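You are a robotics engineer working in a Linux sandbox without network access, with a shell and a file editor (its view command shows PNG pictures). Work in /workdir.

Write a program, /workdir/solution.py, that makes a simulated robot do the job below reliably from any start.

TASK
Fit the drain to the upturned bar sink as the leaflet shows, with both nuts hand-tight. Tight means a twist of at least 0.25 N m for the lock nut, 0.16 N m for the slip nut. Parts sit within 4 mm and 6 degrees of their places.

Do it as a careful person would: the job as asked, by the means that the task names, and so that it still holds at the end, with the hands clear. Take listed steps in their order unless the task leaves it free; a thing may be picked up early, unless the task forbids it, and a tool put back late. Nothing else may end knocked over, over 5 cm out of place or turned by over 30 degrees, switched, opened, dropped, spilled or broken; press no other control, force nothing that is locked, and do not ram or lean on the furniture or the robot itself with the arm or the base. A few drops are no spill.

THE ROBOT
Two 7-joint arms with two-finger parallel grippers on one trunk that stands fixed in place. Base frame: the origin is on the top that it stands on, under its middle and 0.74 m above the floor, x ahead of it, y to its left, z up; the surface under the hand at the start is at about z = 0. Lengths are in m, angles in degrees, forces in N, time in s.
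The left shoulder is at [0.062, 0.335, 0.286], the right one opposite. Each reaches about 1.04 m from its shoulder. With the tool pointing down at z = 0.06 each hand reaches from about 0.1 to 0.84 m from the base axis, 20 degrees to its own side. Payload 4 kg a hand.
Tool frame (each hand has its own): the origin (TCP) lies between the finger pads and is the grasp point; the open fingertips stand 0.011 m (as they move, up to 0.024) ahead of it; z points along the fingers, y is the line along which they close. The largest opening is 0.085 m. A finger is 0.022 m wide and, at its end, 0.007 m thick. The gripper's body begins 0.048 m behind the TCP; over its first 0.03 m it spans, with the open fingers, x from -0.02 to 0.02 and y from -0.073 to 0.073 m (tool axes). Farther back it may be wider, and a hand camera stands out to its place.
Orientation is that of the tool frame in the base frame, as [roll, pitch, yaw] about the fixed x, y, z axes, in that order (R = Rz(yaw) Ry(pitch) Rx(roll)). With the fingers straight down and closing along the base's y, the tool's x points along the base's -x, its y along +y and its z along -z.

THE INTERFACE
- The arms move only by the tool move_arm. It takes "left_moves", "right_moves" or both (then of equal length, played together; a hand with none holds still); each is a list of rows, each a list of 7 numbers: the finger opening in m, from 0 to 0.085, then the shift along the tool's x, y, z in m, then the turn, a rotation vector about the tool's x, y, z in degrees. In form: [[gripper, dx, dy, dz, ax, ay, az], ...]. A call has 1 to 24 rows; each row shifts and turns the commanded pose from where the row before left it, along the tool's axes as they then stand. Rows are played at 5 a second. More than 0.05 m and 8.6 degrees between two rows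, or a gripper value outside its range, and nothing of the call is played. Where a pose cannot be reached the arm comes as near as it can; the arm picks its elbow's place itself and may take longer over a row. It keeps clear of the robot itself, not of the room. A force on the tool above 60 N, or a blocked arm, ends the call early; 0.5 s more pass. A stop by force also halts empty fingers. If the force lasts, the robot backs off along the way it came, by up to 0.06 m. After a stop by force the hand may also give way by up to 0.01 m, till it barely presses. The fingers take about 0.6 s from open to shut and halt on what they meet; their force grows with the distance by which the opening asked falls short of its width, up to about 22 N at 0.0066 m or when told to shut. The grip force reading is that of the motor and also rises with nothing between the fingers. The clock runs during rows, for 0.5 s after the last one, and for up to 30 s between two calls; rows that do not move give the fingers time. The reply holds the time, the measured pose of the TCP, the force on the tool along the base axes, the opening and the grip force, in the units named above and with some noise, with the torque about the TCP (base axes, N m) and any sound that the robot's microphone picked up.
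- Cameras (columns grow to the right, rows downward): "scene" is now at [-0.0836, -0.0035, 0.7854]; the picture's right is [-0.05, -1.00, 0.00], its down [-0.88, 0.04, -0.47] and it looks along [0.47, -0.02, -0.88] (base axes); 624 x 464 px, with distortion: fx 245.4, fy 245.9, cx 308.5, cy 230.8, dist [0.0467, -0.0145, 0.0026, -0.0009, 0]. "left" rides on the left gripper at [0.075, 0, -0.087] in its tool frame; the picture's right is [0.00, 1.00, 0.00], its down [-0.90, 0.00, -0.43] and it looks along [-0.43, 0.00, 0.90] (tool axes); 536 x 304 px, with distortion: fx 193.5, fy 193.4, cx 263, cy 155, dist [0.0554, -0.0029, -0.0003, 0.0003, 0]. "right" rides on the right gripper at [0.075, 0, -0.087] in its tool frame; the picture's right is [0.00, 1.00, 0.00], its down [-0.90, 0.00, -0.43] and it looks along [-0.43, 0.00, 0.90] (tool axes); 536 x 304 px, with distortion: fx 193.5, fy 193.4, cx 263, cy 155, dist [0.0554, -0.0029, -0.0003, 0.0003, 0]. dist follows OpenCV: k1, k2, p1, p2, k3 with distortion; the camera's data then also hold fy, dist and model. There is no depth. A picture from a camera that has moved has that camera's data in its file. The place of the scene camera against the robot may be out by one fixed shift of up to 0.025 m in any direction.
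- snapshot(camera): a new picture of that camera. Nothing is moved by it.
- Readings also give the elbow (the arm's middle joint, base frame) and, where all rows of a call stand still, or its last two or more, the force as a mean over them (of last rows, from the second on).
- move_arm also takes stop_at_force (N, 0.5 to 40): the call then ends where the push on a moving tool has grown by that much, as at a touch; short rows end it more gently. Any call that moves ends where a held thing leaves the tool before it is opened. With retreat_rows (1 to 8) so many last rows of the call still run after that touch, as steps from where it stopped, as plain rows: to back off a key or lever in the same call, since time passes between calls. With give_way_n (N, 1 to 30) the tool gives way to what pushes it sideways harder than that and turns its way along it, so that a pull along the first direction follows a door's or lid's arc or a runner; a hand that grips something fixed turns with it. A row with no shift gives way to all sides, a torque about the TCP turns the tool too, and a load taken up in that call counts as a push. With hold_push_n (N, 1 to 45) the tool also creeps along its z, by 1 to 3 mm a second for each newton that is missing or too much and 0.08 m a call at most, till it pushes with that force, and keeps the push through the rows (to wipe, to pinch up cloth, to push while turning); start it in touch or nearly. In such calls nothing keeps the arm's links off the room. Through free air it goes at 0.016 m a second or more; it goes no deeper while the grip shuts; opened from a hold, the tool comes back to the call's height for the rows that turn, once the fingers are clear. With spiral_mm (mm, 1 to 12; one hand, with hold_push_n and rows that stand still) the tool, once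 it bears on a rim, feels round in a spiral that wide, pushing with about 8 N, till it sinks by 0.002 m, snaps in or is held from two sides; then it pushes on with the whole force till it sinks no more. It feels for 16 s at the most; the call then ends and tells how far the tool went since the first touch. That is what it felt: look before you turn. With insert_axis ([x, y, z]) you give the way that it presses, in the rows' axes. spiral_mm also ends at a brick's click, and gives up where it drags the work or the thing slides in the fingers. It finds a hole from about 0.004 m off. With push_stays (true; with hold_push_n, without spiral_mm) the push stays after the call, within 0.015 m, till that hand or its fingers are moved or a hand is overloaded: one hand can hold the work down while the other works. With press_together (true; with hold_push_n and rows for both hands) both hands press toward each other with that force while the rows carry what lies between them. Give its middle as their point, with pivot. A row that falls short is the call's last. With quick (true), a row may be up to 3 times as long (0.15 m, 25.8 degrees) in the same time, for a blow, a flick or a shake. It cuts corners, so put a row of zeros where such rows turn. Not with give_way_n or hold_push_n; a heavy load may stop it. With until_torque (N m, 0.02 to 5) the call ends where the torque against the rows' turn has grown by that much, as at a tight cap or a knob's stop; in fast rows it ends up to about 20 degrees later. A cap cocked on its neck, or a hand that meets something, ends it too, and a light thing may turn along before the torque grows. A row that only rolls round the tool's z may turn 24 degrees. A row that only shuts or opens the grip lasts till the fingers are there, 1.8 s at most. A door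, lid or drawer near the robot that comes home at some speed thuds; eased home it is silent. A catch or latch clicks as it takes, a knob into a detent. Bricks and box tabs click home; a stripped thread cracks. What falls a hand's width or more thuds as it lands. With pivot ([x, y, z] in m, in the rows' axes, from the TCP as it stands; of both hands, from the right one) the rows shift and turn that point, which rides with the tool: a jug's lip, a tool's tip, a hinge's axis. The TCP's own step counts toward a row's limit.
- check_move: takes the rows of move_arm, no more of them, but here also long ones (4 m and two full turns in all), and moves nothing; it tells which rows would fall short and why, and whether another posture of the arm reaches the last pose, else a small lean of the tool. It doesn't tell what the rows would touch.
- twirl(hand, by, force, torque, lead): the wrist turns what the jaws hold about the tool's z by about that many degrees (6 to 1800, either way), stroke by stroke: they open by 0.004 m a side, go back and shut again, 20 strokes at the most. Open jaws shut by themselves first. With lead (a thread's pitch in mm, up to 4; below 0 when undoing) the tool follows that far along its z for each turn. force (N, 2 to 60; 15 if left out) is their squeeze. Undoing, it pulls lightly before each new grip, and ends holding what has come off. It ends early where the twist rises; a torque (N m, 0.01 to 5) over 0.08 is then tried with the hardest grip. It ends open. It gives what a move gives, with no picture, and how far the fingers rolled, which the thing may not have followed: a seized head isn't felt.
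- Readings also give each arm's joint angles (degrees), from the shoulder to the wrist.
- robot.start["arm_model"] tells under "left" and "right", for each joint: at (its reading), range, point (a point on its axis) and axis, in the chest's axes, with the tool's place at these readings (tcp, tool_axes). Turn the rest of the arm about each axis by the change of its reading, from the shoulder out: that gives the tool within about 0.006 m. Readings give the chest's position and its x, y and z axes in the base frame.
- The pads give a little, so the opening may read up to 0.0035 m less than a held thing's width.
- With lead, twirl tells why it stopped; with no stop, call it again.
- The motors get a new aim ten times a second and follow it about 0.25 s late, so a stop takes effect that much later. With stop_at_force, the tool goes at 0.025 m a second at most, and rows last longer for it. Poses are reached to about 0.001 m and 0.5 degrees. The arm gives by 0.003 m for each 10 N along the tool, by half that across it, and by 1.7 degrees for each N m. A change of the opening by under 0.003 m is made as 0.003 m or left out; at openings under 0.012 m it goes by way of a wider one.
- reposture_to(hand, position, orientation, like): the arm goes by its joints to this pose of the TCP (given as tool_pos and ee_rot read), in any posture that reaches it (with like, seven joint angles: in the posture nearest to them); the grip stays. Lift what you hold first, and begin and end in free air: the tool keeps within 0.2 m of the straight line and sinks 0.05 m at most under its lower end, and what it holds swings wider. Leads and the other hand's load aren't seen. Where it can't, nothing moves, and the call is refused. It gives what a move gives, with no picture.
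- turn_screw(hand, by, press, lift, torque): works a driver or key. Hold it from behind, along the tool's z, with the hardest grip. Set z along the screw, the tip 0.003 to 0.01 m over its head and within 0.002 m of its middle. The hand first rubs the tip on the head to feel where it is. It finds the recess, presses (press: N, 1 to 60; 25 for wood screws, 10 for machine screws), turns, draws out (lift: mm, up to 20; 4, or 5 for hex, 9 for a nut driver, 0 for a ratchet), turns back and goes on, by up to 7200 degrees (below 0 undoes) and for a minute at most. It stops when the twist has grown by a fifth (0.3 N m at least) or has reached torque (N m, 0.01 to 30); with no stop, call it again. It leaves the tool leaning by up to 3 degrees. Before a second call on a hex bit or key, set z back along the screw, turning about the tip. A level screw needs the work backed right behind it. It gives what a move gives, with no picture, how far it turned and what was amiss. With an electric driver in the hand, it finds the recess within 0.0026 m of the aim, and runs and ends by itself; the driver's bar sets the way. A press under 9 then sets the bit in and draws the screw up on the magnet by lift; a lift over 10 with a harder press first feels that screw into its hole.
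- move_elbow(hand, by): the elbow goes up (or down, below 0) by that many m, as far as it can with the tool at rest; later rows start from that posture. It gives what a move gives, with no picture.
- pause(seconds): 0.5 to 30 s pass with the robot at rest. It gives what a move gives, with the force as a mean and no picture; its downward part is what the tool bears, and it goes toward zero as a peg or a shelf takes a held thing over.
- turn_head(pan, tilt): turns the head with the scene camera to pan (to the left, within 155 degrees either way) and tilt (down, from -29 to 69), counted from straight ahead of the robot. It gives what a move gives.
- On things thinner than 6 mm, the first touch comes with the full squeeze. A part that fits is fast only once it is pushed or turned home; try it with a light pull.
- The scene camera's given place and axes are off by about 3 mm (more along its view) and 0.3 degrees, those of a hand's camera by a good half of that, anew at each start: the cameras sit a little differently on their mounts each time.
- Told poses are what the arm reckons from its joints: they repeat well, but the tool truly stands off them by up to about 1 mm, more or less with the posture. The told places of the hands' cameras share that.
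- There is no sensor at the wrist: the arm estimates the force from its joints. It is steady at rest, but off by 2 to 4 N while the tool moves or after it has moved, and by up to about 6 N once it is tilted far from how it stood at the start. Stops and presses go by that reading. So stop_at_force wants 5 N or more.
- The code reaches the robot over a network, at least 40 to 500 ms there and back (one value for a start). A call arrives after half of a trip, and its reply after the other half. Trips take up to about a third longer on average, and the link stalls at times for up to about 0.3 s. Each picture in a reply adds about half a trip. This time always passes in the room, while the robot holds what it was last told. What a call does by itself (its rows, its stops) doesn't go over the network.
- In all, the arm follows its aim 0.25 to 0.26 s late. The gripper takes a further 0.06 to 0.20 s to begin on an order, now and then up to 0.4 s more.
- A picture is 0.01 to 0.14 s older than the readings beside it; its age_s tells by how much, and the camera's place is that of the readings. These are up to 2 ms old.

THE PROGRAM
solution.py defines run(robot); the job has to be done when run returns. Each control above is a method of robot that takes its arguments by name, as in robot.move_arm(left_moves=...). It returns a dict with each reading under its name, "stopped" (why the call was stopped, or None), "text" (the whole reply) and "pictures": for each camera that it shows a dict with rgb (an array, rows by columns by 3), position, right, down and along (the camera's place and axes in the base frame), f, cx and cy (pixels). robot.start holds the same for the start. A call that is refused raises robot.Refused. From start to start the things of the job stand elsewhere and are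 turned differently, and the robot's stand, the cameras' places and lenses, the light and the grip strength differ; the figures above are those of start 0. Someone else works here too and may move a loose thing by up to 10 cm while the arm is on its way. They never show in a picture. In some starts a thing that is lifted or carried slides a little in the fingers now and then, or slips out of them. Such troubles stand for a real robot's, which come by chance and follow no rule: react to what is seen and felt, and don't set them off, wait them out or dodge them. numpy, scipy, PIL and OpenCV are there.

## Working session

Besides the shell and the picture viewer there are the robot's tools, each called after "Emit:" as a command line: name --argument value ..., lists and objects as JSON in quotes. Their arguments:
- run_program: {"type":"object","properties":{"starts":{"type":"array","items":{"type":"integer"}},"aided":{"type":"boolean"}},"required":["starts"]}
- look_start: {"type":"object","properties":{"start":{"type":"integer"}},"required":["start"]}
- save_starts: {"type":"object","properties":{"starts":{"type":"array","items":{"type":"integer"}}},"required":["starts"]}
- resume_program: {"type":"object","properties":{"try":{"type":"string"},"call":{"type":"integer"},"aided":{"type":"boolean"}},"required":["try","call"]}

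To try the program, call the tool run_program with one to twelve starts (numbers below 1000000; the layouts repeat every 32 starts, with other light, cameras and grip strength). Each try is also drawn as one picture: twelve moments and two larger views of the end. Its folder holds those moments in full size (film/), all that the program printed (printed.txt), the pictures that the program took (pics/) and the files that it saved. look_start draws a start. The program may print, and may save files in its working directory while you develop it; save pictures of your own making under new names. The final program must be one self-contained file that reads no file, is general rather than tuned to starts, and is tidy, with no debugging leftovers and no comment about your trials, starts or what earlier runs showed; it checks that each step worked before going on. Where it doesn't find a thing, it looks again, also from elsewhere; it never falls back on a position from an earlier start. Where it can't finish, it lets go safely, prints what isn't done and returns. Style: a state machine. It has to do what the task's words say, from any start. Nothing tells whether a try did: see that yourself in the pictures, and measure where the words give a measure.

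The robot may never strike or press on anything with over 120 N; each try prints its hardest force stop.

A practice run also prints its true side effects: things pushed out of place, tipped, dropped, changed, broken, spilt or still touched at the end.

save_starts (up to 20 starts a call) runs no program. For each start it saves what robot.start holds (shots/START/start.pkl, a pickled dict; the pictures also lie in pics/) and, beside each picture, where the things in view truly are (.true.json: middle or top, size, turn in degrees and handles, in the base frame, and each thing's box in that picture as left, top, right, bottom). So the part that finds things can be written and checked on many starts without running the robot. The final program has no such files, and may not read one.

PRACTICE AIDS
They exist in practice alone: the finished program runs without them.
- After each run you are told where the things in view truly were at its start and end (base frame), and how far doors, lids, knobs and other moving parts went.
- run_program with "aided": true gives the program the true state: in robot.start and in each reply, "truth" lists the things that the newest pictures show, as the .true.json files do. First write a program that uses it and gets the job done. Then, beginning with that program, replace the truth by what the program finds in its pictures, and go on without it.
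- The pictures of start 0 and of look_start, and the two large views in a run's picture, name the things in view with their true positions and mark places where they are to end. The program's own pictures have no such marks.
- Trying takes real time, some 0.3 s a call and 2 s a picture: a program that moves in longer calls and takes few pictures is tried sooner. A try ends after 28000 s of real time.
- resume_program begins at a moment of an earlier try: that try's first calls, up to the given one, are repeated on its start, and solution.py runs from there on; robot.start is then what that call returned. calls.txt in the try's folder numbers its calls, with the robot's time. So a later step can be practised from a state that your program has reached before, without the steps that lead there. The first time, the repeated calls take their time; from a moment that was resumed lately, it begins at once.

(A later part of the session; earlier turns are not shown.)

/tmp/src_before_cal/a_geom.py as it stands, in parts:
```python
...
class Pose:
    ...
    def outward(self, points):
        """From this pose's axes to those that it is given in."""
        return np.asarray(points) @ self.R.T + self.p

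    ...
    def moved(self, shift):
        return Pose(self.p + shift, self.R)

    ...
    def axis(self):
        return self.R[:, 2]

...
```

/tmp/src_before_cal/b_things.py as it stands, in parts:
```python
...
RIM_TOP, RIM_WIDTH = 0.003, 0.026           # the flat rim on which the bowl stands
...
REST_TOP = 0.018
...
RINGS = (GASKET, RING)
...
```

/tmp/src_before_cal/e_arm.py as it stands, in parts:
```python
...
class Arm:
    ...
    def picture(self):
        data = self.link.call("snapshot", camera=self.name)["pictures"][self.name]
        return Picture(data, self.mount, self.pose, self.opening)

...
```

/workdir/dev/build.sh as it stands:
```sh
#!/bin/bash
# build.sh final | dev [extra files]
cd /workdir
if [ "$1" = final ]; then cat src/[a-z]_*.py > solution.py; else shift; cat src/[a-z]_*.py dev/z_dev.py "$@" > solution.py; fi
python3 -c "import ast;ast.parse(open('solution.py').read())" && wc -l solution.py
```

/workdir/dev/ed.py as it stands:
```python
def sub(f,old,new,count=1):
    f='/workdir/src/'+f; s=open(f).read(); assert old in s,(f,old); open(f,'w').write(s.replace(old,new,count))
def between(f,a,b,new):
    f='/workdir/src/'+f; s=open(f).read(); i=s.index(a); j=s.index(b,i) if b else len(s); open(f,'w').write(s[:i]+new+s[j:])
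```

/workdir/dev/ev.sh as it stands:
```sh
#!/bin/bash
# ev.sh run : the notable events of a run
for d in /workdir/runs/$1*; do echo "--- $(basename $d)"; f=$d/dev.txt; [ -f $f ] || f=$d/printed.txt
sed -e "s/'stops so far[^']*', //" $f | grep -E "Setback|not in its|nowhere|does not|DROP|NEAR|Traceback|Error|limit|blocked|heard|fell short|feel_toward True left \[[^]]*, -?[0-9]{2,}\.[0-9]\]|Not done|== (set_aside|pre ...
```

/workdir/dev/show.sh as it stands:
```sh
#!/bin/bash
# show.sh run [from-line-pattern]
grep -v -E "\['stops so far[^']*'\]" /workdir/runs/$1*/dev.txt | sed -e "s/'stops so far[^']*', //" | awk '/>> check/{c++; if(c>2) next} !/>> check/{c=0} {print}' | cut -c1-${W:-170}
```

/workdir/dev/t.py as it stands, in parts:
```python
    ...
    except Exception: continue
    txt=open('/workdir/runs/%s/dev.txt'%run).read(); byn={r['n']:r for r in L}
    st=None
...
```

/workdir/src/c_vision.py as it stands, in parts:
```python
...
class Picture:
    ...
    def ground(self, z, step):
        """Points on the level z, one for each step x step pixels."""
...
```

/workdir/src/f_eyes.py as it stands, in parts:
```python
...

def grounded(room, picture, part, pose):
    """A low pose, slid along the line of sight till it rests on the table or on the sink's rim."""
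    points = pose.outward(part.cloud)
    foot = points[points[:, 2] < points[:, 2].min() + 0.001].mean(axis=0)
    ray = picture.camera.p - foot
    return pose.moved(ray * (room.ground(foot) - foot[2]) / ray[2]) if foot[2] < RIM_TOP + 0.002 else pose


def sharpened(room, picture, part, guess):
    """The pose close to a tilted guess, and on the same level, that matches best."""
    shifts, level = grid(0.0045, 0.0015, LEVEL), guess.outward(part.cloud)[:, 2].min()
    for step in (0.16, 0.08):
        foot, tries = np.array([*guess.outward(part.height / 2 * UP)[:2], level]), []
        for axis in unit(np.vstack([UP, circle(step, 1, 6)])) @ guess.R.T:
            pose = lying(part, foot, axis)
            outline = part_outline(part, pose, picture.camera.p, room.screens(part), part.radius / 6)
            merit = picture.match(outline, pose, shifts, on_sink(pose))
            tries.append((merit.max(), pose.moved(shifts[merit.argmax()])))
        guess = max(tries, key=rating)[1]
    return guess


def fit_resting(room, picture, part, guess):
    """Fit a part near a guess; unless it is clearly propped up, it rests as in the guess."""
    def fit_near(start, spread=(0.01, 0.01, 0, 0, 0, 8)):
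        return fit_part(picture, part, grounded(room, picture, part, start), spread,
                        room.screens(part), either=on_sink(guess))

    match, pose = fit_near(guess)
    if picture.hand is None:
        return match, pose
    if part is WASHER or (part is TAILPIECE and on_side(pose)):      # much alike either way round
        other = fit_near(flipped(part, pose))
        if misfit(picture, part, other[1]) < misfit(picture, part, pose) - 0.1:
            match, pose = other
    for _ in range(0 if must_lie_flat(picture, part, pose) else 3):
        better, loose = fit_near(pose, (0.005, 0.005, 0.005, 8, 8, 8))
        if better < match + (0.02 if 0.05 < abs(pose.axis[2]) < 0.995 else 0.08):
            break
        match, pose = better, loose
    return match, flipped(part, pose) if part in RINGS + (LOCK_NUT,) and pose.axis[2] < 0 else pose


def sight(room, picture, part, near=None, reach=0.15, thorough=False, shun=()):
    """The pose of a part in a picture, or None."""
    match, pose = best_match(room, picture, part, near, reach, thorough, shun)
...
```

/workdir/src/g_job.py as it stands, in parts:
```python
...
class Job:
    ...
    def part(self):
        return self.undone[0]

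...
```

```bash
cd /workdir/dev && sed -i "s#txt=open('/workdir/runs/%s/dev.txt'%run).read()#txt=open((glob.glob('/workdir/runs/%s/dev.txt'%run)+glob.glob('/workdir/runs/%s/printed.txt'%run))[0]).read()#" t.py && python t.py
```

```text
032_start11 84 rubber z 7.3 tilt 10 ez -3.2 true tilt 11 match 0.87 flat 0.22 misfit 1.52
032_start11 88 rubber z 7.3 tilt 10 ez -3.2 true tilt 11 match 0.95 flat 0.25 misfit 1.62
032_start4 576 fricti z 13.7 tilt 3 ez 2.7 true tilt 9 match 0.66 flat 0.45 misfit 1.10
032_start4 585 fricti z 15.4 tilt 9 ez 4.3 true tilt 9 match 0.89 flat 0.45 misfit 1.29
032_start4 589 fricti z 9.2 tilt 9 ez -1.8 true tilt 9 match 0.97 flat 0.28 misfit 1.55
032_start4 594 fricti z 9.2 tilt 9 ez -1.8 true tilt 9 match 0.95 flat 0.47 misfit 1.35
032_start4 598 fricti z 9.2 tilt 9 ez -1.8 true tilt 9 match 0.90 flat 0.09 misfit 1.72
035_start12 27 rubber z 9.9 tilt 3 ez -8.6 true tilt 0 match 0.98 flat 0.97 misfit 0.36
043_start2 84 rubber z 9.5 tilt 9 ez -1.0 true tilt 8 match 0.95 flat 0.23 misfit 1.72
043_start2 88 rubber z 11.4 tilt 9 ez 0.9 true tilt 8 match 0.97 flat 0.56 misfit 1.24
043_start2 92 rubber z 11.4 tilt 9 ez 0.9 true tilt 8 match 0.82 flat 0.09 misfit 1.91
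043_start2 139 fricti z 11.8 tilt 10 ez -0.2 true tilt 10 match 0.98 flat 0.62 misfit 1.05
043_start2 144 fricti z 11.8 tilt 10 ez -0.2 true tilt 10 match 0.98 flat 0.61 misfit 1.03
043_start2 150 fricti z 11.8 tilt 10 ez -0.2 true tilt 10 match 0.97 flat 0.12 misfit 1.76
043_start2 158 fricti z 15.3 tilt 10 ez 3.3 true tilt 9 match 0.95 flat 0.63 misfit 1.05
043_start2 162 fricti z 11.8 tilt 10 ez -0.3 true tilt 9 match 0.98 flat 0.41 misfit 1.75
043_start2 167 fricti z 11.9 tilt 10 ez -0.1 true tilt 9 match 0.92 flat 0.12 misfit 1.75
046_start32 69 fricti z 15.3 tilt 0 ez -2.7 true tilt 0 match 0.77 flat 0.72 misfit 0.36
046_start32 95 fricti z 15.3 tilt 0 ez -2.7 true tilt 0 match 0.98 flat 0.98 misfit 0.37
046_start32 99 fricti z 15.3 tilt 0 ez -2.7 true tilt 0 match 0.89 flat 0.95 misfit 0.49
049_start35 78 fricti z 15.2 tilt 1 ez -2.8 true tilt 0 match 0.98 flat 0.98 misfit 0.31
049_start35 82 fricti z 15.2 tilt 1 ez -2.8 true tilt 0 match 0.98 flat 0.98 misfit 0.24
049_start41 75 fricti z 16.6 tilt 0 ez -1.4 true tilt 0 match 0.98 flat 0.88 misfit 1.11
053_start51 41 rubber z 17.2 tilt 0 ez -1.3 true tilt 0 match 0.83 flat 0.71 misfit 1.08
053_start54 90 fricti z 13.6 tilt 1 ez -4.4 true tilt 0 match 0.98 flat 0.97 misfit 0.31
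053_start54 94 fricti z 13.6 tilt 1 ez -4.4 true tilt 0 match 0.95 flat 0.98 misfit 0.29
053_start54 107 fricti z 15.3 tilt 11 ez -0.7 true tilt 11 match 0.98 flat 0.80 misfit 0.93
053_start54 117 fricti z 15.1 tilt 11 ez -0.9 true tilt 11 match 0.98 flat 0.68 misfit 1.36
053_start54 125 fricti z 13.8 tilt 10 ez -0.2 true tilt 10 match 0.98 flat 0.62 misfit 1.00
053_start54 129 fricti z 9.4 tilt 10 ez -4.6 true tilt 10 match 0.97 flat 0.71 misfit 0.96
053_start54 134 fricti z 10.0 tilt 11 ez 0.0 true tilt 11 match 0.97 flat 0.32 misfit 1.70
053_start54 139 fricti z 9.8 tilt 11 ez -0.2 true tilt 11 match 0.98 flat 0.61 misfit 1.17
053_start54 144 fricti z 9.8 tilt 11 ez -0.2 true tilt 11 match 0.97 flat 0.15 misfit 1.89
053_start60 37 rubber z 5.6 tilt 6 ez -12.9 true tilt 0 match 0.94 flat 0.90 misfit 1.14
053_start60 104 fricti z 16.4 tilt 0 ez -1.6 true tilt 0 match 0.98 flat 0.78 misfit 1.28
053_start64 100 fricti z 16.7 tilt 0 ez -1.3 true tilt 0 match 0.97 flat 0.87 misfit 0.94
```

```bash
cd /workdir/dev && cat > e.py <<'EOF'
from ed import *
between('f_eyes.py','def grounded(','def sharpened(','''def slid(picture, pose, point, z):
    """A pose slid along the line of sight through a point of it, till that is at the level z."""
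    ray = picture.camera.p - point
    return pose.moved(ray * (z - point[2]) / ray[2])


def grounded(room, picture, part, pose):
    """A low pose, brought to rest on the table or on the sink's rim."""
    points = pose.outward(part.cloud)
    foot = points[points[:, 2] < points[:, 2].min() + 0.001].mean(axis=0)
    return slid(picture, pose, foot, room.ground(foot)) if foot[2] < RIM_TOP + 0.002 else pose


''')
sub('f_eyes.py','''        match, pose = better, loose
    return match, flipped''','''        match, pose = better, loose
    if part in RINGS and abs(pose.axis[2]) > 0.99 and abs(pose.p[2] - REST_TOP) < 0.014:
        on_rest = fit_near(slid(picture, Pose(pose.p, np.eye(3)), pose.p, REST_TOP))
        if on_rest[0] > match - 0.07:
            match, pose = on_rest
    return match, flipped''')
EOF
python e.py; cd ..; W=160 dev/show.sh 053_start57 | awk '/place \[slip/{f=1} /tighten_slip/{exit} f'; W=160 dev/show.sh 053_start58 | awk '/check \[slip/{f=1} f' | head -70
```

```text
== place [slip nut] call 348 t=586
    353 left travel [ 0.362 -0.024  0.321] yaw -105 lean 40 q [22, 15, -3, 101, -44, 64, 100]
    354 fit_held kept at [360.5, -30.4, 296.2] tilt 0 err [-0.5, -1.3, -0.3] (true tilt 0)
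    354 locate_sink True [359.2, -30.4] yaw 89.9 err [-0.8, -0.4]
     >> 356 move_arm ['stopped in row 10 (left hand): the force on the tool changed by as much as was asked; the commanded pose now l']
    356 left feel_toward True left [-0.0, -0.0, -59.9] F [-0.9, 0.4, -1.3] foot 0.2579
    358 fit_held kept at [359.2, -29.3, 286.6] tilt 0 err [0.2, -0.2, -0.9] (true tilt 5)
    358 locate_sink True [359.5, -30.5] yaw 89.7 err [-0.5, -0.5]
     >> 361 move_arm ['stopped in row 10 (left hand): the force on the tool changed by as much as was asked; the commanded pose now l']
    361 left feel_toward True left [-0.2, -0.0, -60.1] F [-0.3, 1.6, 1.5] foot 0.2581
    363 fit_held kept at [359.9, -30.0, 286.6] tilt 0 err [-0.1, -1.0, 0.1] (true tilt 5)
    363 locate_sink True [359.2, -30.7] yaw 89.9 err [-0.8, -0.7]
     >> 365 move_arm ['stopped in row 11 (left hand): the force on the tool changed by as much as was asked; the commanded pose now l']
    365 left feel_toward True left [-0.3, 0.6, -58.8] F [-1.2, -1.7, 0.7] foot 0.2568
    367 fit_held kept at [359.1, -30.0, 286.5] tilt 0 err [0.1, -1.0, -0.0] (true tilt 7)
    367 locate_sink True [359.4, -30.4] yaw 89.9 err [-0.6, -0.4]
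    371 left feel_toward False left [-0.6, -0.8, 0.1] F [0.2, -0.9, 2.6] foot 0.1979
== check [slip nut] call 373 t=624
    376 left travel [ 0.348 -0.072  0.297] yaw -105 lean -12 q [60, 32, 1, 65, 8, 91, 45]
    377 locate_sink True [359.1, -30.7] yaw 89.8 err [-0.9, -0.7]
    377 fit_seated slip nut [0.0, 0.0, 0.0] tilt 0 true [0.36, -0.03, 0.199] [0.192, 0.207] tilt 0 yaw 155.0
== check [slip nut] call 357 t=600
    360 left travel [0.145 0.477 0.38 ] yaw 60 lean 0 q [-24, -23, 19, 109, 8, 93, -17]
    364 right travel [0.36  0.013 0.297] yaw 90 lean -12 q [59, 28, 9, 73, 3, 89, 40]
    365 locate_sink True [359.2, -30.2] yaw 90.0 err [-0.8, -0.2]
    365 fit_seated slip nut None true [0.587, -0.064, 0.008] [0.0, 0.015] tilt 0 yaw -84.0
    365 best_match slip nut e3 0.58 at [320.5, -107.7, 153.9] tilt 92 err [-264.3, -36.5, 145.6] (true tilt 0)
The slip nut is not in its place.
    365 fit_seated tailpiece [0.0, 0.0, 0.0] tilt 0 true [0.36, -0.03, 0.233] [0.195, 0.271] tilt 0 yaw 65.0
== find [slip nut] call 365 t=608
    368 right travel [ 0.587 -0.013  0.175] yaw 90 lean 0 q [35, 48, 9, 58, -7, 75, 63]
    369 best_match slip nut e3 0.98 at [586.8, -62.7, 0.0] tilt 0 err [-0.2, 1.3, -0.5] (true tilt 0)
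== fetch [slip nut] call 369 t=618
== pick [slip nut] call 369 t=618
    372 right travel [ 0.587 -0.118  0.083] yaw 90 lean 40 q [-10, 52, -19, 89, -36, 46, 115]
    373 again 0.98 at [586.4, -63.0, -0.0] tilt 0 err [-0.6, 1.0, -0.5] (true tilt 0)
    376 right feel_toward False left [0.9, -0.1, 0.4] F [0.7, 2.4, -0.6]
    378 again 0.95 at [586.2, -63.7, -0.0] tilt 0 err [-0.8, 0.3, -0.5] (true tilt 0)
    379 right grasp opening 0.0578 force 27.4 held [-10.6, 0.0, 24.0] slant 40
== place [slip nut] call 381 t=631
    386 right travel [ 0.359 -0.037  0.321] yaw 90 lean 40 q [12, 5, -6, 113, -46, 58, 96]
    387 fit_held kept at [358.8, -31.2, 296.0] tilt 0 err [-0.2, -0.2, -0.5] (true tilt 0)
    387 locate_sink True [359.6, -29.8] yaw 89.9 err [-0.4, 0.2]
    390 right feel_toward False left [0.0, 1.8, -0.3] F [1.5, 2.9, -1.2] foot 0.1983
     >> 392 move_arm ['heard: thud']
== check [slip nut] call 392 t=650
    395 right travel [0.36  0.013 0.297] yaw 90 lean -12 q [50, 28, -6, 73, 10, 89, 33]
    396 locate_sink True [359.0, -30.4] yaw 90.0 err [-1.0, -0.4]
    396 fit_seated slip nut None true [0.196, 0.147, 0.029] [-0.006, 0.063] tilt 112 yaw 19.0
    396 best_match slip nut e3 0.65 at [324.5, -103.3, 154.9] tilt 97 err [128.9, -242.8, 125.0] (true tilt 112)
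    399 right travel [ 0.368 -0.078  0.33 ] yaw 30 lean 0 q [42, 12, 5, 89, -1, 79, -8]
    400 best_match slip nut W e3 0.00 ([0.196, 0.147, 0.029], 112)
The slip nut is not in its place.
    400 fit_seated tailpiece None true [0.198, 0.14, 0.026] [-0.009, 0.061] tilt 102 yaw -160.0
== check [tailpiece] call 400 t=662
    403 right travel [ 0.396 -0.009  0.3  ] yaw 30 lean -12 q [44, 31, 4, 67, -4, 94, -10]
    404 locate_sink True [359.1, -29.9] yaw 89.9 err [-0.9, 0.1]
    404 fit_seated tailpiece None true [0.198, 0.14, 0.026] [-0.009, 0.061] tilt 102 yaw -160.0
    404 best_match tailpiece e3 0.63 at [329.4, -101.0, 149.0] tilt 90 err [169.4, -242.8, 123.0] (true tilt 102)
    407 right travel [ 0.329 -0.051  0.324] yaw 90 lean 0 q [38, 11, -9, 91, 2, 78, 43]
    408 best_match tailpiece W e3 0.70 at [330.9, 52.4, 149.0] tilt 90 err [170.9, -87.3, 123.0] (true tilt 102)
The tailpiece is not in its place.
    408 fit_seated tailpiece washer None true [0.317, 0.027, 0.135] [0.125, 0.144] tilt 7 yaw -96.0
== check [tailpiece washer] call 408 t=685
    411 right travel [0.359 0.013 0.296] yaw 90 lean -12 q [49, 28, -7, 73, 10, 89, 33]
    412 locate_sink True [359.1, -30.3] yaw 90.0 err [-0.9, -0.3]
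    412 fit_seated tailpiece washer None true [0.317, 0.027, 0.135] [0.125, 0.144] tilt 7 yaw -96.0
    412 best_match tailpiece washer e3 0.92 at [316.0, 25.1, 128.9] tilt 6 err [-1.4, -1.4, -0.4] (true tilt 7)
    415 right travel [0.359 0.05  0.304] yaw 30 lean 0 q [54, 24, 4, 76, -2, 80, -20]
    416 best_match tailpiece washer W e3 0.95 at [315.3, 25.7, 127.0] tilt 0 err [-1.7, -1.3, -2.2] (true tilt 7)
The tailpiece washer is not in its place.
== fetch [tailpiece washer] call 416 t=707
== pick [tailpiece washer] call 416 t=707
Setback: neither hand can get to where it is needed.
== recover [tailpiece washer] call 416 t=707
== check [tailpiece washer] call 418 t=710
    421 right travel [ 0.396 -0.009  0.296] yaw 30 lean -12 q [44, 31, 4, 68, -5, 93, -10]
    422 locate_sink True [359.0, -30.0] yaw 90.0 err [-1.0, 0.0]
    422 fit_seated tailpiece washer None true [0.317, 0.027, 0.135] [0.125, 0.144] tilt 7 yaw -96.0
    422 best_match tailpiece washer e3 0.89 at [315.0, 25.7, 127.0] tilt 0 err [-2.0, -1.3, -2.3] (true tilt 7)
    425 right travel [0.315 0.076 0.302] yaw 90 lean 0 q [50, 24, -12, 77, 5, 79, 28]
    426 best_match tailpiece washer W e3 0.92 at [316.0, 27.5, 138.5] tilt 180 err [-1.0, 0.5, -2.3] (true tilt 7)
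The tailpiece washer is not in its place.
== fetch [tailpiece washer] call 426 t=716
== pick [tailpiece washer] call 426 t=716
Setback: neither hand can get to where it is needed.
== recover [tailpiece washer] call 426 t=716
== find [tailpiece washer] call 427 t=718
    430 right travel [0.316 0.078 0.313] yaw 90 lean 0 q [50, 24, -12, 75, 5, 81, 29]
    431 locate_sink True [359.1, -30.2] yaw 90.0 err [-0.9, -0.2]
    431 best_match tailpiece washer e3 0.90 at [316.2, 27.1, 138.5] tilt 180 err [-0.8, 0.1, -2.3] (true tilt 7)
```

```bash
cd /workdir && awk 'length>110' src/*; dev/build.sh dev
```

```text
2167 solution.py
```

Emit:
run_program --starts '[65,66,67,68,69,70,71,72,73,74,75,76]' --aided true

```text
start 65: the program ran to its end; ended at 694 s after 412 calls; force stops 0; side effects: none; picture: runs/085_start65/film.png
truly, at the start (base frame, m): rubber gasket middle [0.301, 0.352, 0.02], turned -66.0 degrees; friction ring middle [0.356, 0.228, 0.019], turned -66.0 degrees; lock shell middle [0.411, -0.294, 0.021], turned -179.0 degrees; tailpiece washer middle [0.202, -0.464, 0.006], turned -105.0 degrees; flanged tailpiece middle [0.147, -0.325, 0.038], turned 84.0 degrees; lock nut middle [0.535, -0.333, 0.005], turned -54.0 degrees; slip nut middle [0.226, -0.254, 0.008], turned 29.0 degrees; bar sink middle [0.36, -0.03, 0.097], turned -90.0 degrees; sink clip carton middle [0.68, -0.51, 0.04], turned -97.0 degrees; drain leaflet middle [0.652, 0.256, 0.133], turned -93.0 degrees
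truly, at the end (base frame, m): rubber gasket middle [0.36, -0.029, 0.129], turned -63.0 degrees; friction ring middle [0.358, -0.03, 0.131], turned -73.0 degrees; lock shell middle [0.359, -0.03, 0.153], turned 177.0 degrees; flanged tailpiece middle [0.359, -0.03, 0.233], turned 81.0 degrees; lock nut middle [0.359, -0.03, 0.178], turned -76.0 degrees; slip nut middle [0.359, -0.03, 0.193], turned -20.0 degrees; drain leaflet middle [0.652, 0.256, 0.133], turned -93.0 degrees; seal rest middle [0.328, 0.29, 0.009], turned -66.0 degrees
The drain is fitted and both nuts are tight.

start 66: the program ran to its end; ended at 846 s after 481 calls; force stops 0; side effects: none; picture: runs/085_start66/film.png
truly, at the start (base frame, m): rubber gasket middle [0.258, 0.357, 0.02], turned -86.0 degrees; friction ring middle [0.268, 0.221, 0.019], turned -86.0 degrees; lock shell middle [0.049, -0.149, 0.021], turned 179.0 degrees; tailpiece washer middle [0.466, -0.374, 0.006], turned -70.0 degrees; flanged tailpiece middle [0.279, -0.488, 0.038], turned 59.0 degrees; lock nut middle [0.446, -0.503, 0.005], turned 171.0 degrees; slip nut middle [0.281, -0.26, 0.008], turned 101.0 degrees; bar sink middle [0.36, -0.03, 0.097], turned -90.0 degrees; sink clip carton middle [0.68, -0.51, 0.04], turned -97.0 degrees
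truly, at the end (base frame, m): rubber gasket middle [0.357, -0.029, 0.129], turned -82.0 degrees; friction ring middle [0.357, -0.03, 0.131], turned -92.0 degrees; lock shell middle [0.357, -0.029, 0.153], turned 175.0 degrees; flanged tailpiece middle [0.357, -0.029, 0.233], turned 56.0 degrees; lock nut middle [0.357, -0.029, 0.178], turned 145.0 degrees; slip nut middle [0.357, -0.029, 0.193], turned 41.0 degrees; drain leaflet middle [0.583, 0.368, 0.133], turned -86.0 degrees; seal rest middle [0.263, 0.289, 0.009], turned -86.0 degrees
The drain is fitted and both nuts are tight.

start 67: the program ran to its end; ended at 836 s after 473 calls; force stops 0; side effects: none; picture: runs/085_start67/film.png
truly, at the start (base frame, m): rubber gasket middle [0.162, 0.158, 0.02], turned -68.0 degrees; friction ring middle [0.213, 0.031, 0.019], turned -68.0 degrees; lock shell middle [0.049, -0.494, 0.021], turned 88.0 degrees; tailpiece washer middle [0.198, -0.502, 0.006], turned 17.0 degrees; flanged tailpiece middle [0.417, -0.552, 0.038], turned -87.0 degrees; lock nut middle [0.304, -0.463, 0.005], turned -70.0 degrees; slip nut middle [0.342, -0.706, 0.008], turned -178.0 degrees; bar sink middle [0.36, -0.23, 0.097], turned -90.0 degrees; drain leaflet middle [0.545, 0.183, 0.133], turned -94.0 degrees
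truly, at the end (base frame, m): rubber gasket middle [0.359, -0.227, 0.129], turned -73.0 degrees; friction ring middle [0.358, -0.228, 0.131], turned -78.0 degrees; lock shell middle [0.359, -0.228, 0.153], turned 129.0 degrees; flanged tailpiece middle [0.359, -0.228, 0.233], turned -91.0 degrees; lock nut middle [0.359, -0.228, 0.178], turned -96.0 degrees; slip nut middle [0.359, -0.228, 0.193], turned -114.0 degrees; drain leaflet middle [0.545, 0.183, 0.133], turned -94.0 degrees
Setback: the lock nut slipped out of the jaws.
The drain is fitted and both nuts are tight.

start 68: the program ran to its end; ended at 1100 s after 576 calls; force stops 0; side effects: none; picture: runs/085_start68/film.png
truly, at the start (base frame, m): rubber gasket middle [0.346, 0.305, 0.02], turned -106.0 degrees; friction ring middle [0.309, 0.174, 0.019], turned -106.0 degrees; lock shell middle [0.346, -0.557, 0.021], turned 28.0 degrees; tailpiece washer middle [0.368, -0.292, 0.006], turned -168.0 degrees; flanged tailpiece middle [0.569, -0.213, 0.038], turned 141.0 degrees; slip nut middle [0.197, -0.344, 0.008], turned -124.0 degrees; bar sink middle [0.31, -0.08, 0.097], turned -90.0 degrees; sink clip carton middle [0.63, -0.56, 0.04], turned -97.0 degrees; drain leaflet middle [0.611, 0.239, 0.133], turned -87.0 degrees
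truly, at the end (base frame, m): rubber gasket middle [0.309, -0.081, 0.129], turned -104.0 degrees; friction ring middle [0.31, -0.082, 0.131], turned -106.0 degrees; lock shell middle [0.31, -0.081, 0.153], turned 23.0 degrees; flanged tailpiece middle [0.309, -0.082, 0.233], turned 168.0 degrees; lock nut middle [0.31, -0.081, 0.178], turned -57.0 degrees; slip nut middle [0.31, -0.081, 0.193], turned -110.0 degrees; seal rest middle [0.328, 0.239, 0.009], turned -106.0 degrees
The drain is fitted and both nuts are tight.

start 69: the program ran to its end; ended at 842 s after 454 calls; force stops 0; side effects: none; picture: runs/085_start69/film.png
truly, at the start (base frame, m): rubber gasket middle [0.148, 0.147, 0.02], turned -73.0 degrees; friction ring middle [0.189, 0.017, 0.019], turned -73.0 degrees; lock shell middle [0.396, -0.507, 0.021], turned -4.0 degrees; tailpiece washer middle [0.284, -0.437, 0.006], turned -130.0 degrees; flanged tailpiece middle [0.499, -0.572, 0.038], turned -150.0 degrees; lock nut middle [0.353, -0.626, 0.005], turned -29.0 degrees; slip nut middle [0.163, -0.617, 0.008], turned 100.0 degrees; bar sink middle [0.36, -0.23, 0.097], turned -90.0 degrees; drain leaflet middle [0.561, 0.157, 0.133], turned -94.0 degrees
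truly, at the end (base frame, m): rubber gasket middle [0.361, -0.23, 0.129], turned -78.0 degrees; friction ring middle [0.362, -0.23, 0.131], turned 8.0 degrees; lock shell middle [0.362, -0.229, 0.153], turned -6.0 degrees; flanged tailpiece middle [0.363, -0.229, 0.233], turned -151.0 degrees; lock nut middle [0.362, -0.229, 0.178], turned -45.0 degrees; slip nut middle [0.362, -0.229, 0.193], turned -64.0 degrees; drain leaflet middle [0.561, 0.157, 0.133], turned -94.0 degrees
The drain is fitted and both nuts are tight.

start 70: the program ran to its end; ended at 788 s after 440 calls; force stops 0; side effects: none; picture: runs/085_start70/film.png
truly, at the start (base frame, m): rubber gasket middle [0.324, 0.314, 0.02], turned -95.0 degrees; friction ring middle [0.313, 0.178, 0.019], turned -95.0 degrees; lock shell middle [0.506, -0.403, 0.021], turned -179.0 degrees; tailpiece washer middle [0.207, -0.437, 0.006], turned 89.0 degrees; flanged tailpiece middle [0.401, -0.518, 0.038], turned -34.0 degrees; lock nut middle [0.144, -0.004, 0.005], turned 178.0 degrees; slip nut middle [0.077, -0.2, 0.008], turned -156.0 degrees; bar sink middle [0.36, -0.08, 0.097], turned -90.0 degrees
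truly, at the end (base frame, m): rubber gasket middle [0.358, -0.078, 0.129], turned -96.0 degrees; friction ring middle [0.357, -0.077, 0.131], turned -90.0 degrees; lock shell middle [0.357, -0.078, 0.153], turned 173.0 degrees; flanged tailpiece middle [0.358, -0.078, 0.233], turned 10.0 degrees; lock nut middle [0.357, -0.078, 0.178], turned 157.0 degrees; slip nut middle [0.357, -0.078, 0.193], turned -158.0 degrees; seal rest middle [0.319, 0.246, 0.009], turned -95.0 degrees; drain leaflet middle [0.591, 0.336, 0.133], turned -89.0 degrees
The drain is fitted and both nuts are tight.

start 71: the program ran to its end; ended at 923 s after 525 calls; force stops 0; side effects: none; picture: runs/085_start71/film.png
truly, at the start (base frame, m): rubber gasket middle [0.611, -0.431, 0.02], turned 137.0 degrees; friction ring middle [0.511, -0.339, 0.019], turned 137.0 degrees; lock shell middle [0.302, 0.1, 0.021], turned 107.0 degrees; tailpiece washer middle [-0.087, 0.061, 0.006], turned -74.0 degrees; flanged tailpiece middle [0.078, -0.126, 0.038], turned 55.0 degrees; lock nut middle [0.003, 0.108, 0.005], turned -31.0 degrees; slip nut middle [0.131, -0.016, 0.008], turned 176.0 degrees; drain leaflet middle [0.477, -0.627, 0.133], turned 127.0 degrees; bar sink middle [0.29, -0.233, 0.097], turned 135.0 degrees; seal rest middle [0.561, -0.385, 0.009], turned 137.0 degrees
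truly, at the end (base frame, m): rubber gasket middle [0.292, -0.236, 0.129], turned 133.0 degrees; friction ring middle [0.292, -0.235, 0.131], turned 133.0 degrees; lock shell middle [0.291, -0.236, 0.153], turned 105.0 degrees; tailpiece washer middle [0.292, -0.237, 0.196], turned -1.0 degrees; flanged tailpiece middle [0.291, -0.237, 0.233], turned 54.0 degrees; lock nut middle [0.291, -0.236, 0.178], turned -47.0 degrees; slip nut middle [0.291, -0.236, 0.193], turned -145.0 degrees; drain leaflet middle [0.477, -0.627, 0.133], turned 127.0 degrees
Setback: the left hand has no way to where it is needed.
The drain is fitted and both nuts are tight.

start 72: the program ran to its end; ended at 832 s after 449 calls; force stops 0; side effects: none; picture: runs/085_start72/film.png
truly, at the start (base frame, m): rubber gasket middle [0.154, 0.144, 0.02], turned -70.0 degrees; friction ring middle [0.2, 0.016, 0.019], turned -70.0 degrees; lock shell middle [0.314, -0.555, 0.021], turned -70.0 degrees; tailpiece washer middle [0.159, -0.463, 0.006], turned 154.0 degrees; flanged tailpiece middle [0.172, -0.644, 0.038], turned 57.0 degrees; lock nut middle [0.153, -0.342, 0.005], turned 7.0 degrees; slip nut middle [0.33, -0.715, 0.008], turned 91.0 degrees; bar sink middle [0.36, -0.23, 0.097], turned -90.0 degrees; drain leaflet middle [0.638, 0.056, 0.133], turned -90.0 degrees
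truly, at the end (base frame, m): rubber gasket middle [0.358, -0.227, 0.129], turned -79.0 degrees; friction ring middle [0.359, -0.228, 0.131], turned -79.0 degrees; lock shell middle [0.359, -0.227, 0.153], turned -75.0 degrees; tailpiece washer middle [0.359, -0.227, 0.196], turned 150.0 degrees; flanged tailpiece middle [0.359, -0.228, 0.233], turned 54.0 degrees; lock nut middle [0.359, -0.227, 0.178], turned -13.0 degrees; slip nut middle [0.359, -0.227, 0.193], turned 161.0 degrees
The drain is fitted and both nuts are tight.

start 73: the program ran to its end; ended at 1346 s after 694 calls; force stops 0; side effects: none; picture: runs/085_start73/film.png
truly, at the start (base frame, m): rubber gasket middle [0.65, -0.42, 0.02], turned 161.0 degrees; friction ring middle [0.522, -0.376, 0.019], turned 161.0 degrees; lock shell middle [0.151, 0.013, 0.021], turned -124.0 degrees; tailpiece washer middle [0.097, 0.197, 0.006], turned -56.0 degrees; flanged tailpiece middle [0.007, -0.173, 0.038], turned 94.0 degrees; lock nut middle [0.094, -0.123, 0.005], turned 9.0 degrees; slip nut middle [0.247, 0.125, 0.008], turned 51.0 degrees; drain leaflet middle [0.442, -0.629, 0.133], turned 138.0 degrees; bar sink middle [0.29, -0.233, 0.097], turned 135.0 degrees; seal rest middle [0.586, -0.398, 0.009], turned 161.0 degrees
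truly, at the end (base frame, m): rubber gasket middle [0.291, -0.235, 0.129], turned 162.0 degrees; friction ring middle [0.292, -0.235, 0.131], turned 165.0 degrees; lock shell middle [0.292, -0.235, 0.153], turned -126.0 degrees; flanged tailpiece middle [0.292, -0.236, 0.233], turned 131.0 degrees; lock nut middle [0.292, -0.235, 0.178], turned -11.0 degrees; slip nut middle [0.292, -0.235, 0.193], turned -137.0 degrees; sink clip carton middle [-0.276, -0.12, 0.04], turned 128.0 degrees
The slip nut does not go on as it is held.
The slip nut is not in its place.
The slip nut does not go on as it is held.
The slip nut is not in its place.
The drain is fitted and both nuts are tight.

start 74: the program ran to its end; ended at 892 s after 506 calls; force stops 0; side effects: none; picture: runs/085_start74/film.png
truly, at the start (base frame, m): rubber gasket middle [0.283, 0.295, 0.02], turned -95.0 degrees; friction ring middle [0.272, 0.16, 0.019], turned -95.0 degrees; lock shell middle [0.424, -0.545, 0.021], turned 179.0 degrees; tailpiece washer middle [0.313, -0.506, 0.006], turned 45.0 degrees; flanged tailpiece middle [0.368, -0.309, 0.038], turned 82.0 degrees; lock nut middle [0.224, -0.299, 0.005], turned -50.0 degrees; slip nut middle [0.46, -0.38, 0.008], turned -20.0 degrees; bar sink middle [0.31, -0.08, 0.097], turned -90.0 degrees
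truly, at the end (base frame, m): rubber gasket middle [0.307, -0.08, 0.129], turned -101.0 degrees; friction ring middle [0.306, -0.079, 0.131], turned -109.0 degrees; lock shell middle [0.307, -0.08, 0.153], turned 174.0 degrees; flanged tailpiece middle [0.307, -0.08, 0.233], turned 79.0 degrees; lock nut middle [0.307, -0.08, 0.178], turned -132.0 degrees; slip nut middle [0.307, -0.08, 0.193], turned 140.0 degrees; drain leaflet middle [0.531, 0.306, 0.133], turned -87.0 degrees; seal rest middle [0.276, 0.229, 0.009], turned -95.0 degrees
Setback: the friction ring slipped out of the jaws.
Setback: the sink does not show under the hand.
The slip nut is not in its place.
The drain is fitted and both nuts are tight.

start 75: the program ran to its end; ended at 719 s after 431 calls; force stops 0; side effects: none; picture: runs/085_start75/film.png
truly, at the start (base frame, m): rubber gasket middle [0.26, 0.39, 0.02], turned -66.0 degrees; friction ring middle [0.316, 0.266, 0.019], turned -66.0 degrees; lock shell middle [0.218, -0.338, 0.021], turned -124.0 degrees; tailpiece washer middle [0.385, -0.449, 0.006], turned -138.0 degrees; flanged tailpiece middle [0.481, -0.332, 0.038], turned 0.0 degrees; lock nut middle [0.559, -0.237, 0.005], turned 72.0 degrees; slip nut middle [0.375, -0.249, 0.008], turned 56.0 degrees; bar sink middle [0.36, -0.03, 0.097], turned -90.0 degrees; drain leaflet middle [0.601, 0.365, 0.133], turned -82.0 degrees
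truly, at the end (base frame, m): rubber gasket middle [0.36, -0.028, 0.129], turned -65.0 degrees; friction ring middle [0.358, -0.027, 0.131], turned -65.0 degrees; lock shell middle [0.359, -0.028, 0.153], turned -127.0 degrees; tailpiece washer middle [0.359, -0.027, 0.196], turned -139.0 degrees; flanged tailpiece middle [0.359, -0.027, 0.233], turned -1.0 degrees; lock nut middle [0.359, -0.028, 0.178], turned 63.0 degrees; slip nut middle [0.359, -0.028, 0.193], turned 55.0 degrees; drain leaflet middle [0.601, 0.365, 0.133], turned -82.0 degrees; seal rest middle [0.288, 0.328, 0.009], turned -66.0 degrees
The drain is fitted and both nuts are tight.

start 76: the program ran to its end; ended at 1516 s after 899 calls; force stops 0; side effects: none; picture: runs/085_start76/film.png
truly, at the start (base frame, m): rubber gasket middle [0.197, 0.367, 0.02], turned -71.0 degrees; friction ring middle [0.242, 0.239, 0.019], turned -71.0 degrees; lock shell middle [0.321, -0.311, 0.021], turned 180.0 degrees; tailpiece washer middle [0.277, -0.428, 0.006], turned -65.0 degrees; flanged tailpiece middle [0.409, -0.435, 0.038], turned -175.0 degrees; lock nut middle [0.195, -0.313, 0.005], turned -111.0 degrees; slip nut middle [0.267, -0.544, 0.008], turned 149.0 degrees; bar sink middle [0.36, -0.03, 0.097], turned -90.0 degrees; sink clip carton middle [0.68, -0.51, 0.04], turned -97.0 degrees; drain leaflet middle [0.606, 0.364, 0.133], turned -74.0 degrees
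truly, at the end (base frame, m): rubber gasket middle [0.361, -0.031, 0.129], turned -89.0 degrees; friction ring middle [0.362, -0.031, 0.131], turned -71.0 degrees; lock shell middle [0.362, -0.031, 0.153], turned 170.0 degrees; flanged tailpiece middle [0.361, -0.031, 0.233], turned 179.0 degrees; lock nut middle [0.362, -0.031, 0.178], turned 173.0 degrees; slip nut middle [0.362, -0.031, 0.193], turned 50.0 degrees; seal rest middle [0.22, 0.303, 0.009], turned -71.0 degrees; drain leaflet middle [0.606, 0.364, 0.133], turned -74.0 degrees
The slip nut does not go on as it is held.
The slip nut is not in its place.
The slip nut does not go on as it is held.
The slip nut is not in its place.
Setback: the slip nut slipped out of the jaws.
The slip nut is not in its place.
The tailpiece is not in its place.
The tailpiece washer is not in its place.
Setback: the tailpiece washer slipped out of the jaws.
The tailpiece washer is not in its place.
Setback: the tailpiece washer slipped out of the jaws.
Setback: the slip nut does not come off the drain.
The drain is fitted and both nuts are tight.
```

```bash
cd /workdir; W=130 N=12 dev/ev.sh 085 | grep -v "^--- $" | head -90
```

```text
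--- 085_start65
--- 085_start66
--- 085_start67
Setback: the lock nut slipped out of the jaws.
--- 085_start68
--- 085_start69
--- 085_start70
    277 right feel_toward True left [-0.7, -0.4, -10.8] F [0.9, -0.5, 0.3] foot 0.2018
--- 085_start71
Setback: the left hand has no way to where it is needed.
== set_aside [tailpiece washer] call 264 t=510
--- 085_start72
== set_aside [lock nut] call 168 t=269
--- 085_start73
    400 right feel_toward True left [0.3, -1.0, -64.5] F [-0.6, 1.3, 0.9] foot 0.2525
    405 right feel_toward True left [-0.4, -0.3, -66.0] F [-1.1, 1.7, -1.0] foot 0.2540
    410 right feel_toward True left [-0.4, 0.1, -65.3] F [-0.9, 1.5, -0.3] foot 0.2533
    414 right feel_toward True left [0.1, -0.8, -65.2] F [0.4, 0.8, -0.9] foot 0.2532
    419 right feel_toward True left [-0.3, -0.3, -65.8] F [-0.7, 0.5, -0.6] foot 0.2538
    423 right feel_toward True left [-0.2, 0.2, -66.2] F [-0.6, 0.6, -1.3] foot 0.2542
    429 right feel_toward True left [0.7, -0.5, -65.3] F [-1.4, 0.5, 0.6] foot 0.2533
    433 right feel_toward True left [0.2, -0.3, -64.8] F [-0.3, 2.3, -0.2] foot 0.2528
    437 right feel_toward True left [1.1, -1.2, -63.0] F [-0.4, 1.8, 0.9] foot 0.2511
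    442 right feel_toward True left [0.2, -0.7, -64.9] F [0.6, 2.4, -0.6] foot 0.2529
    446 right feel_toward True left [0.8, -0.3, -65.3] F [0.2, 3.3, -0.4] foot 0.2534
The slip nut does not go on as it is held.
--- 085_start74
Setback: the friction ring slipped out of the jaws.
   ## NEAR 118 right place {'drain leaflet': (np.float64(0.0), [0.384, 0.145, 0.113])}
    329 right feel_toward True left [-0.3, -1.1, -70.4] F [1.4, 1.0, 1.2] foot 0.2584
    334 right feel_toward True left [-0.5, -0.4, -65.8] F [1.2, -0.3, 1.7] foot 0.2538
Setback: the sink does not show under the hand.
== set_aside [slip nut] call 339 t=604
The slip nut is not in its place.
--- 085_start75
--- 085_start76
    318 right feel_toward True left [-0.4, 0.3, -36.2] F [-0.8, 0.2, 2.1] foot 0.2441
    322 right feel_toward True left [0.6, 0.2, -36.9] F [0.5, -0.4, 1.7] foot 0.2448
    326 right feel_toward True left [-0.3, 0.2, -38.7] F [-0.6, -1.3, 1.6] foot 0.2466
    331 right feel_toward True left [-1.1, 0.2, -36.7] F [0.4, 0.4, 1.9] foot 0.2446
    336 right feel_toward True left [-0.5, 0.5, -37.0] F [-2.5, 0.8, 1.7] foot 0.2449
    341 right feel_toward True left [-0.9, -0.4, -45.5] F [-1.2, 0.6, 2.2] foot 0.2534
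    345 right feel_toward True left [0.5, 0.8, -39.0] F [1.6, 0.6, 0.7] foot 0.2469
    350 right feel_toward True left [-0.3, 0.1, -39.3] F [1.0, 0.5, 1.6] foot 0.2472
    354 right feel_toward True left [-0.2, 0.5, -37.2] F [0.1, 0.5, 1.8] foot 0.2451
    359 right feel_toward True left [-1.1, -0.2, -37.1] F [0.4, 0.5, 1.1] foot 0.2450
    364 right feel_toward True left [-0.4, -0.3, -37.1] F [-1.4, 0.6, 1.0] foot 0.2450
The slip nut does not go on as it is held.
```

```bash
cd /workdir && for d in runs/085_start*; do echo "$d"; awk '/== place \[slip nut\]/{f=1} /^== /{if($2!="place")f=0} f&&/feel_toward|fit_held|travel/{print substr($0,1,118)}' $d/dev.txt | grep -v "fit_held kept.*true tilt [01])" | head -n 16; done
```

```text
runs/085_start65
    297 left travel [ 0.359 -0.024  0.322] yaw -75 lean 40 q [18, 3, -15, 116, -43, 38, 71]
    301 left feel_toward True left [-0.5, 0.3, -4.3] F [-1.5, 0.0, 1.3] foot 0.1923
runs/085_start66
    309 right travel [ 0.06 -0.66  0.38] yaw -90 lean 0 q [-72, 2, 19, 91, -1, 87, 1]
    317 left travel [ 0.359 -0.023  0.321] yaw -75 lean 40 q [22, 3, -11, 115, -43, 38, 71]
    321 left feel_toward True left [-0.4, 1.0, -3.5] F [-1.6, -0.3, 2.2] foot 0.1915
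runs/085_start67
    312 right travel [ 0.356 -0.235  0.321] yaw 60 lean 40 q [-104, 34, -118, 125, 1, 44, 49]
    316 right feel_toward True left [-0.9, -0.2, -3.7] F [0.7, 0.8, 0.4] foot 0.1917
runs/085_start68
    440 left travel [ 0.313 -0.076  0.321] yaw -120 lean 40 q [28, 19, -7, 95, -41, 69, 101]
    445 left feel_toward True left [0.3, 0.3, -3.5] F [0.6, 0.8, 1.0] foot 0.1915
runs/085_start69
    309 right travel [ 0.358 -0.236  0.321] yaw 60 lean 40 q [-40, -9, -16, 126, -46, 67, 104]
    314 right feel_toward True left [-0.2, -0.4, -4.0] F [-0.4, 1.3, 4.5] foot 0.1920
runs/085_start70
    315 left travel [ 0.361 -0.072  0.321] yaw -105 lean 40 q [39, 17, 12, 98, -48, 64, 98]
    319 left feel_toward True left [0.3, 1.2, -4.1] F [0.3, -0.9, 4.1] foot 0.1921
runs/085_start71
    396 right travel [-0.23 -0.04  0.38] yaw 135 lean 0 q [127, 14, -10, 78, 2, 89, -2]
    400 left travel [ 0.292 -0.228  0.322] yaw -90 lean 40 q [48, 20, -12, 94, -28, 35, 50]
    404 left feel_toward True left [-0.2, 0.5, -4.5] F [3.8, 0.8, 0.5] foot 0.1925
runs/085_start72
    327 right travel [ 0.357 -0.235  0.321] yaw 60 lean 40 q [-104, 34, -117, 125, 0, 44, 50]
    331 right feel_toward True left [-0.6, -0.6, -3.8] F [-0.3, 0.0, -1.1] foot 0.1918
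runs/085_start73
    389 left travel [-0.117  0.153  0.38 ] yaw -135 lean 0 q [112, -9, -18, 100, -3, 88, 5]
    397 right travel [ 0.285 -0.232  0.322] yaw -30 lean 40 q [77, -10, 2, 127, 40, 79, -119]
    400 right feel_toward True left [0.3, -1.0, -64.5] F [-0.6, 1.3, 0.9] foot 0.2525
    402 fit_held kept at [291.7, -237.0, 285.3] tilt 0 err [-0.3, 0.1, -0.2] (true tilt 23)
    405 right feel_toward True left [-0.4, -0.3, -66.0] F [-1.1, 1.7, -1.0] foot 0.2540
    407 fit_held kept at [290.9, -236.0, 286.8] tilt 1 err [-0.1, -0.1, -0.7] (true tilt 27)
    410 right feel_toward True left [-0.4, 0.1, -65.3] F [-0.9, 1.5, -0.3] foot 0.2533
    412 fit_held kept at [290.7, -236.0, 285.8] tilt 0 err [-0.3, 0.0, -0.7] (true tilt 26)
    414 right feel_toward True left [0.1, -0.8, -65.2] F [0.4, 0.8, -0.9] foot 0.2532
    416 fit_held kept at [291.2, -236.8, 286.0] tilt 0 err [0.2, 0.2, -0.5] (true tilt 26)
    419 right feel_toward True left [-0.3, -0.3, -65.8] F [-0.7, 0.5, -0.6] foot 0.2538
    421 fit_held kept at [290.8, -235.4, 286.1] tilt 0 err [-0.2, -0.4, -0.4] (true tilt 27)
    423 right feel_toward True left [-0.2, 0.2, -66.2] F [-0.6, 0.6, -1.3] foot 0.2542
    425 fit_held SLIDE [-1.7, 0.6, -1.2] 6.5  at [289.4, -234.6, 286.2] tilt 7 err [-0.8, -0.0, -1.3] (true tilt 30)
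    427 fit_held kept at [290.8, -235.5, 296.2] tilt 0 err [-1.2, -0.5, -1.3] (true tilt 24)
    429 right feel_toward True left [0.7, -0.5, -65.3] F [-1.4, 0.5, 0.6] foot 0.2533
runs/085_start74
    326 right travel [ 0.307 -0.087  0.321] yaw 75 lean 40 q [21, -11, 6, 128, -46, 50, 87]
    329 right feel_toward True left [-0.3, -1.1, -70.4] F [1.4, 1.0, 1.2] foot 0.2584
    331 fit_held kept at [307.6, -80.8, 285.7] tilt 0 err [-0.4, 0.1, -0.8] (true tilt 15)
    334 right feel_toward True left [-0.5, -0.4, -65.8] F [1.2, -0.3, 1.7] foot 0.2538
    336 fit_held SLIDE [-2.6, -0.8, -1.0] 20.8  at [307.1, -82.1, 285.4] tilt 21 err [-0.2, 0.5, -2.6] (true tilt 22)
    338 fit_held kept at [308.2, -80.4, 295.8] tilt 0 err [-0.8, 1.6, -2.7] (true tilt 2)
    377 right travel [ 0.31  -0.087  0.321] yaw 105 lean 40 q [4, 4, -6, 114, -42, 72, 112]
    381 right feel_toward True left [-1.3, -0.8, -3.9] F [0.8, 1.0, 3.6] foot 0.1919
runs/085_start75
    309 right travel [ 0.359 -0.035  0.321] yaw 75 lean 40 q [6, -1, -16, 119, -46, 45, 82]
    313 right feel_toward True left [-0.2, -0.0, -3.9] F [0.9, -2.4, 2.0] foot 0.1919
runs/085_start76
    312 right travel [ 0.36  -0.039  0.321] yaw 90 lean 40 q [34, 5, 18, 113, -47, 60, 98]
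    313 fit_held SLIDE [-2.9, -0.5, 6.0] 15.7  at [360.5, -30.0, 290.0] tilt 16 err [-0.5, 1.0, -6.7] (true tilt 0)
    316 fit_held kept at [359.3, -31.6, 295.9] tilt 0 err [-0.7, -0.6, -7.6] (true tilt 16)
    318 right feel_toward True left [-0.4, 0.3, -36.2] F [-0.8, 0.2, 2.1] foot 0.2441
    320 fit_held kept at [359.4, -31.6, 286.1] tilt 0 err [-0.6, -0.6, -7.4] (true tilt 16)
    322 right feel_toward True left [0.6, 0.2, -36.9] F [0.5, -0.4, 1.7] foot 0.2448
    324 fit_held kept at [360.1, -31.9, 285.9] tilt 0 err [0.1, -0.9, -6.6] (true tilt 15)
    326 right feel_toward True left [-0.3, 0.2, -38.7] F [-0.6, -1.3, 1.6] foot 0.2466
    328 fit_held kept at [358.9, -31.6, 287.0] tilt 0 err [-0.1, -0.6, -6.5] (true tilt 18)
    331 right feel_toward True left [-1.1, 0.2, -36.7] F [0.4, 0.4, 1.9] foot 0.2446
    333 fit_held kept at [358.4, -30.7, 286.0] tilt 0 err [-0.6, -0.8, -7.5] (true tilt 18)
    336 right feel_toward True left [-0.5, 0.5, -37.0] F [-2.5, 0.8, 1.7] foot 0.2449
    338 fit_held kept at [359.1, -31.2, 286.3] tilt 0 err [-0.9, -0.3, -7.2] (true tilt 18)
    341 right feel_toward True left [-0.9, -0.4, -45.5] F [-1.2, 0.6, 2.2] foot 0.2534
    343 fit_held kept at [358.8, -31.4, 286.2] tilt 0 err [-0.2, -0.5, -7.3] (true tilt 17)
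    345 right feel_toward True left [0.5, 0.8, -39.0] F [1.6, 0.6, 0.7] foot 0.2469
```

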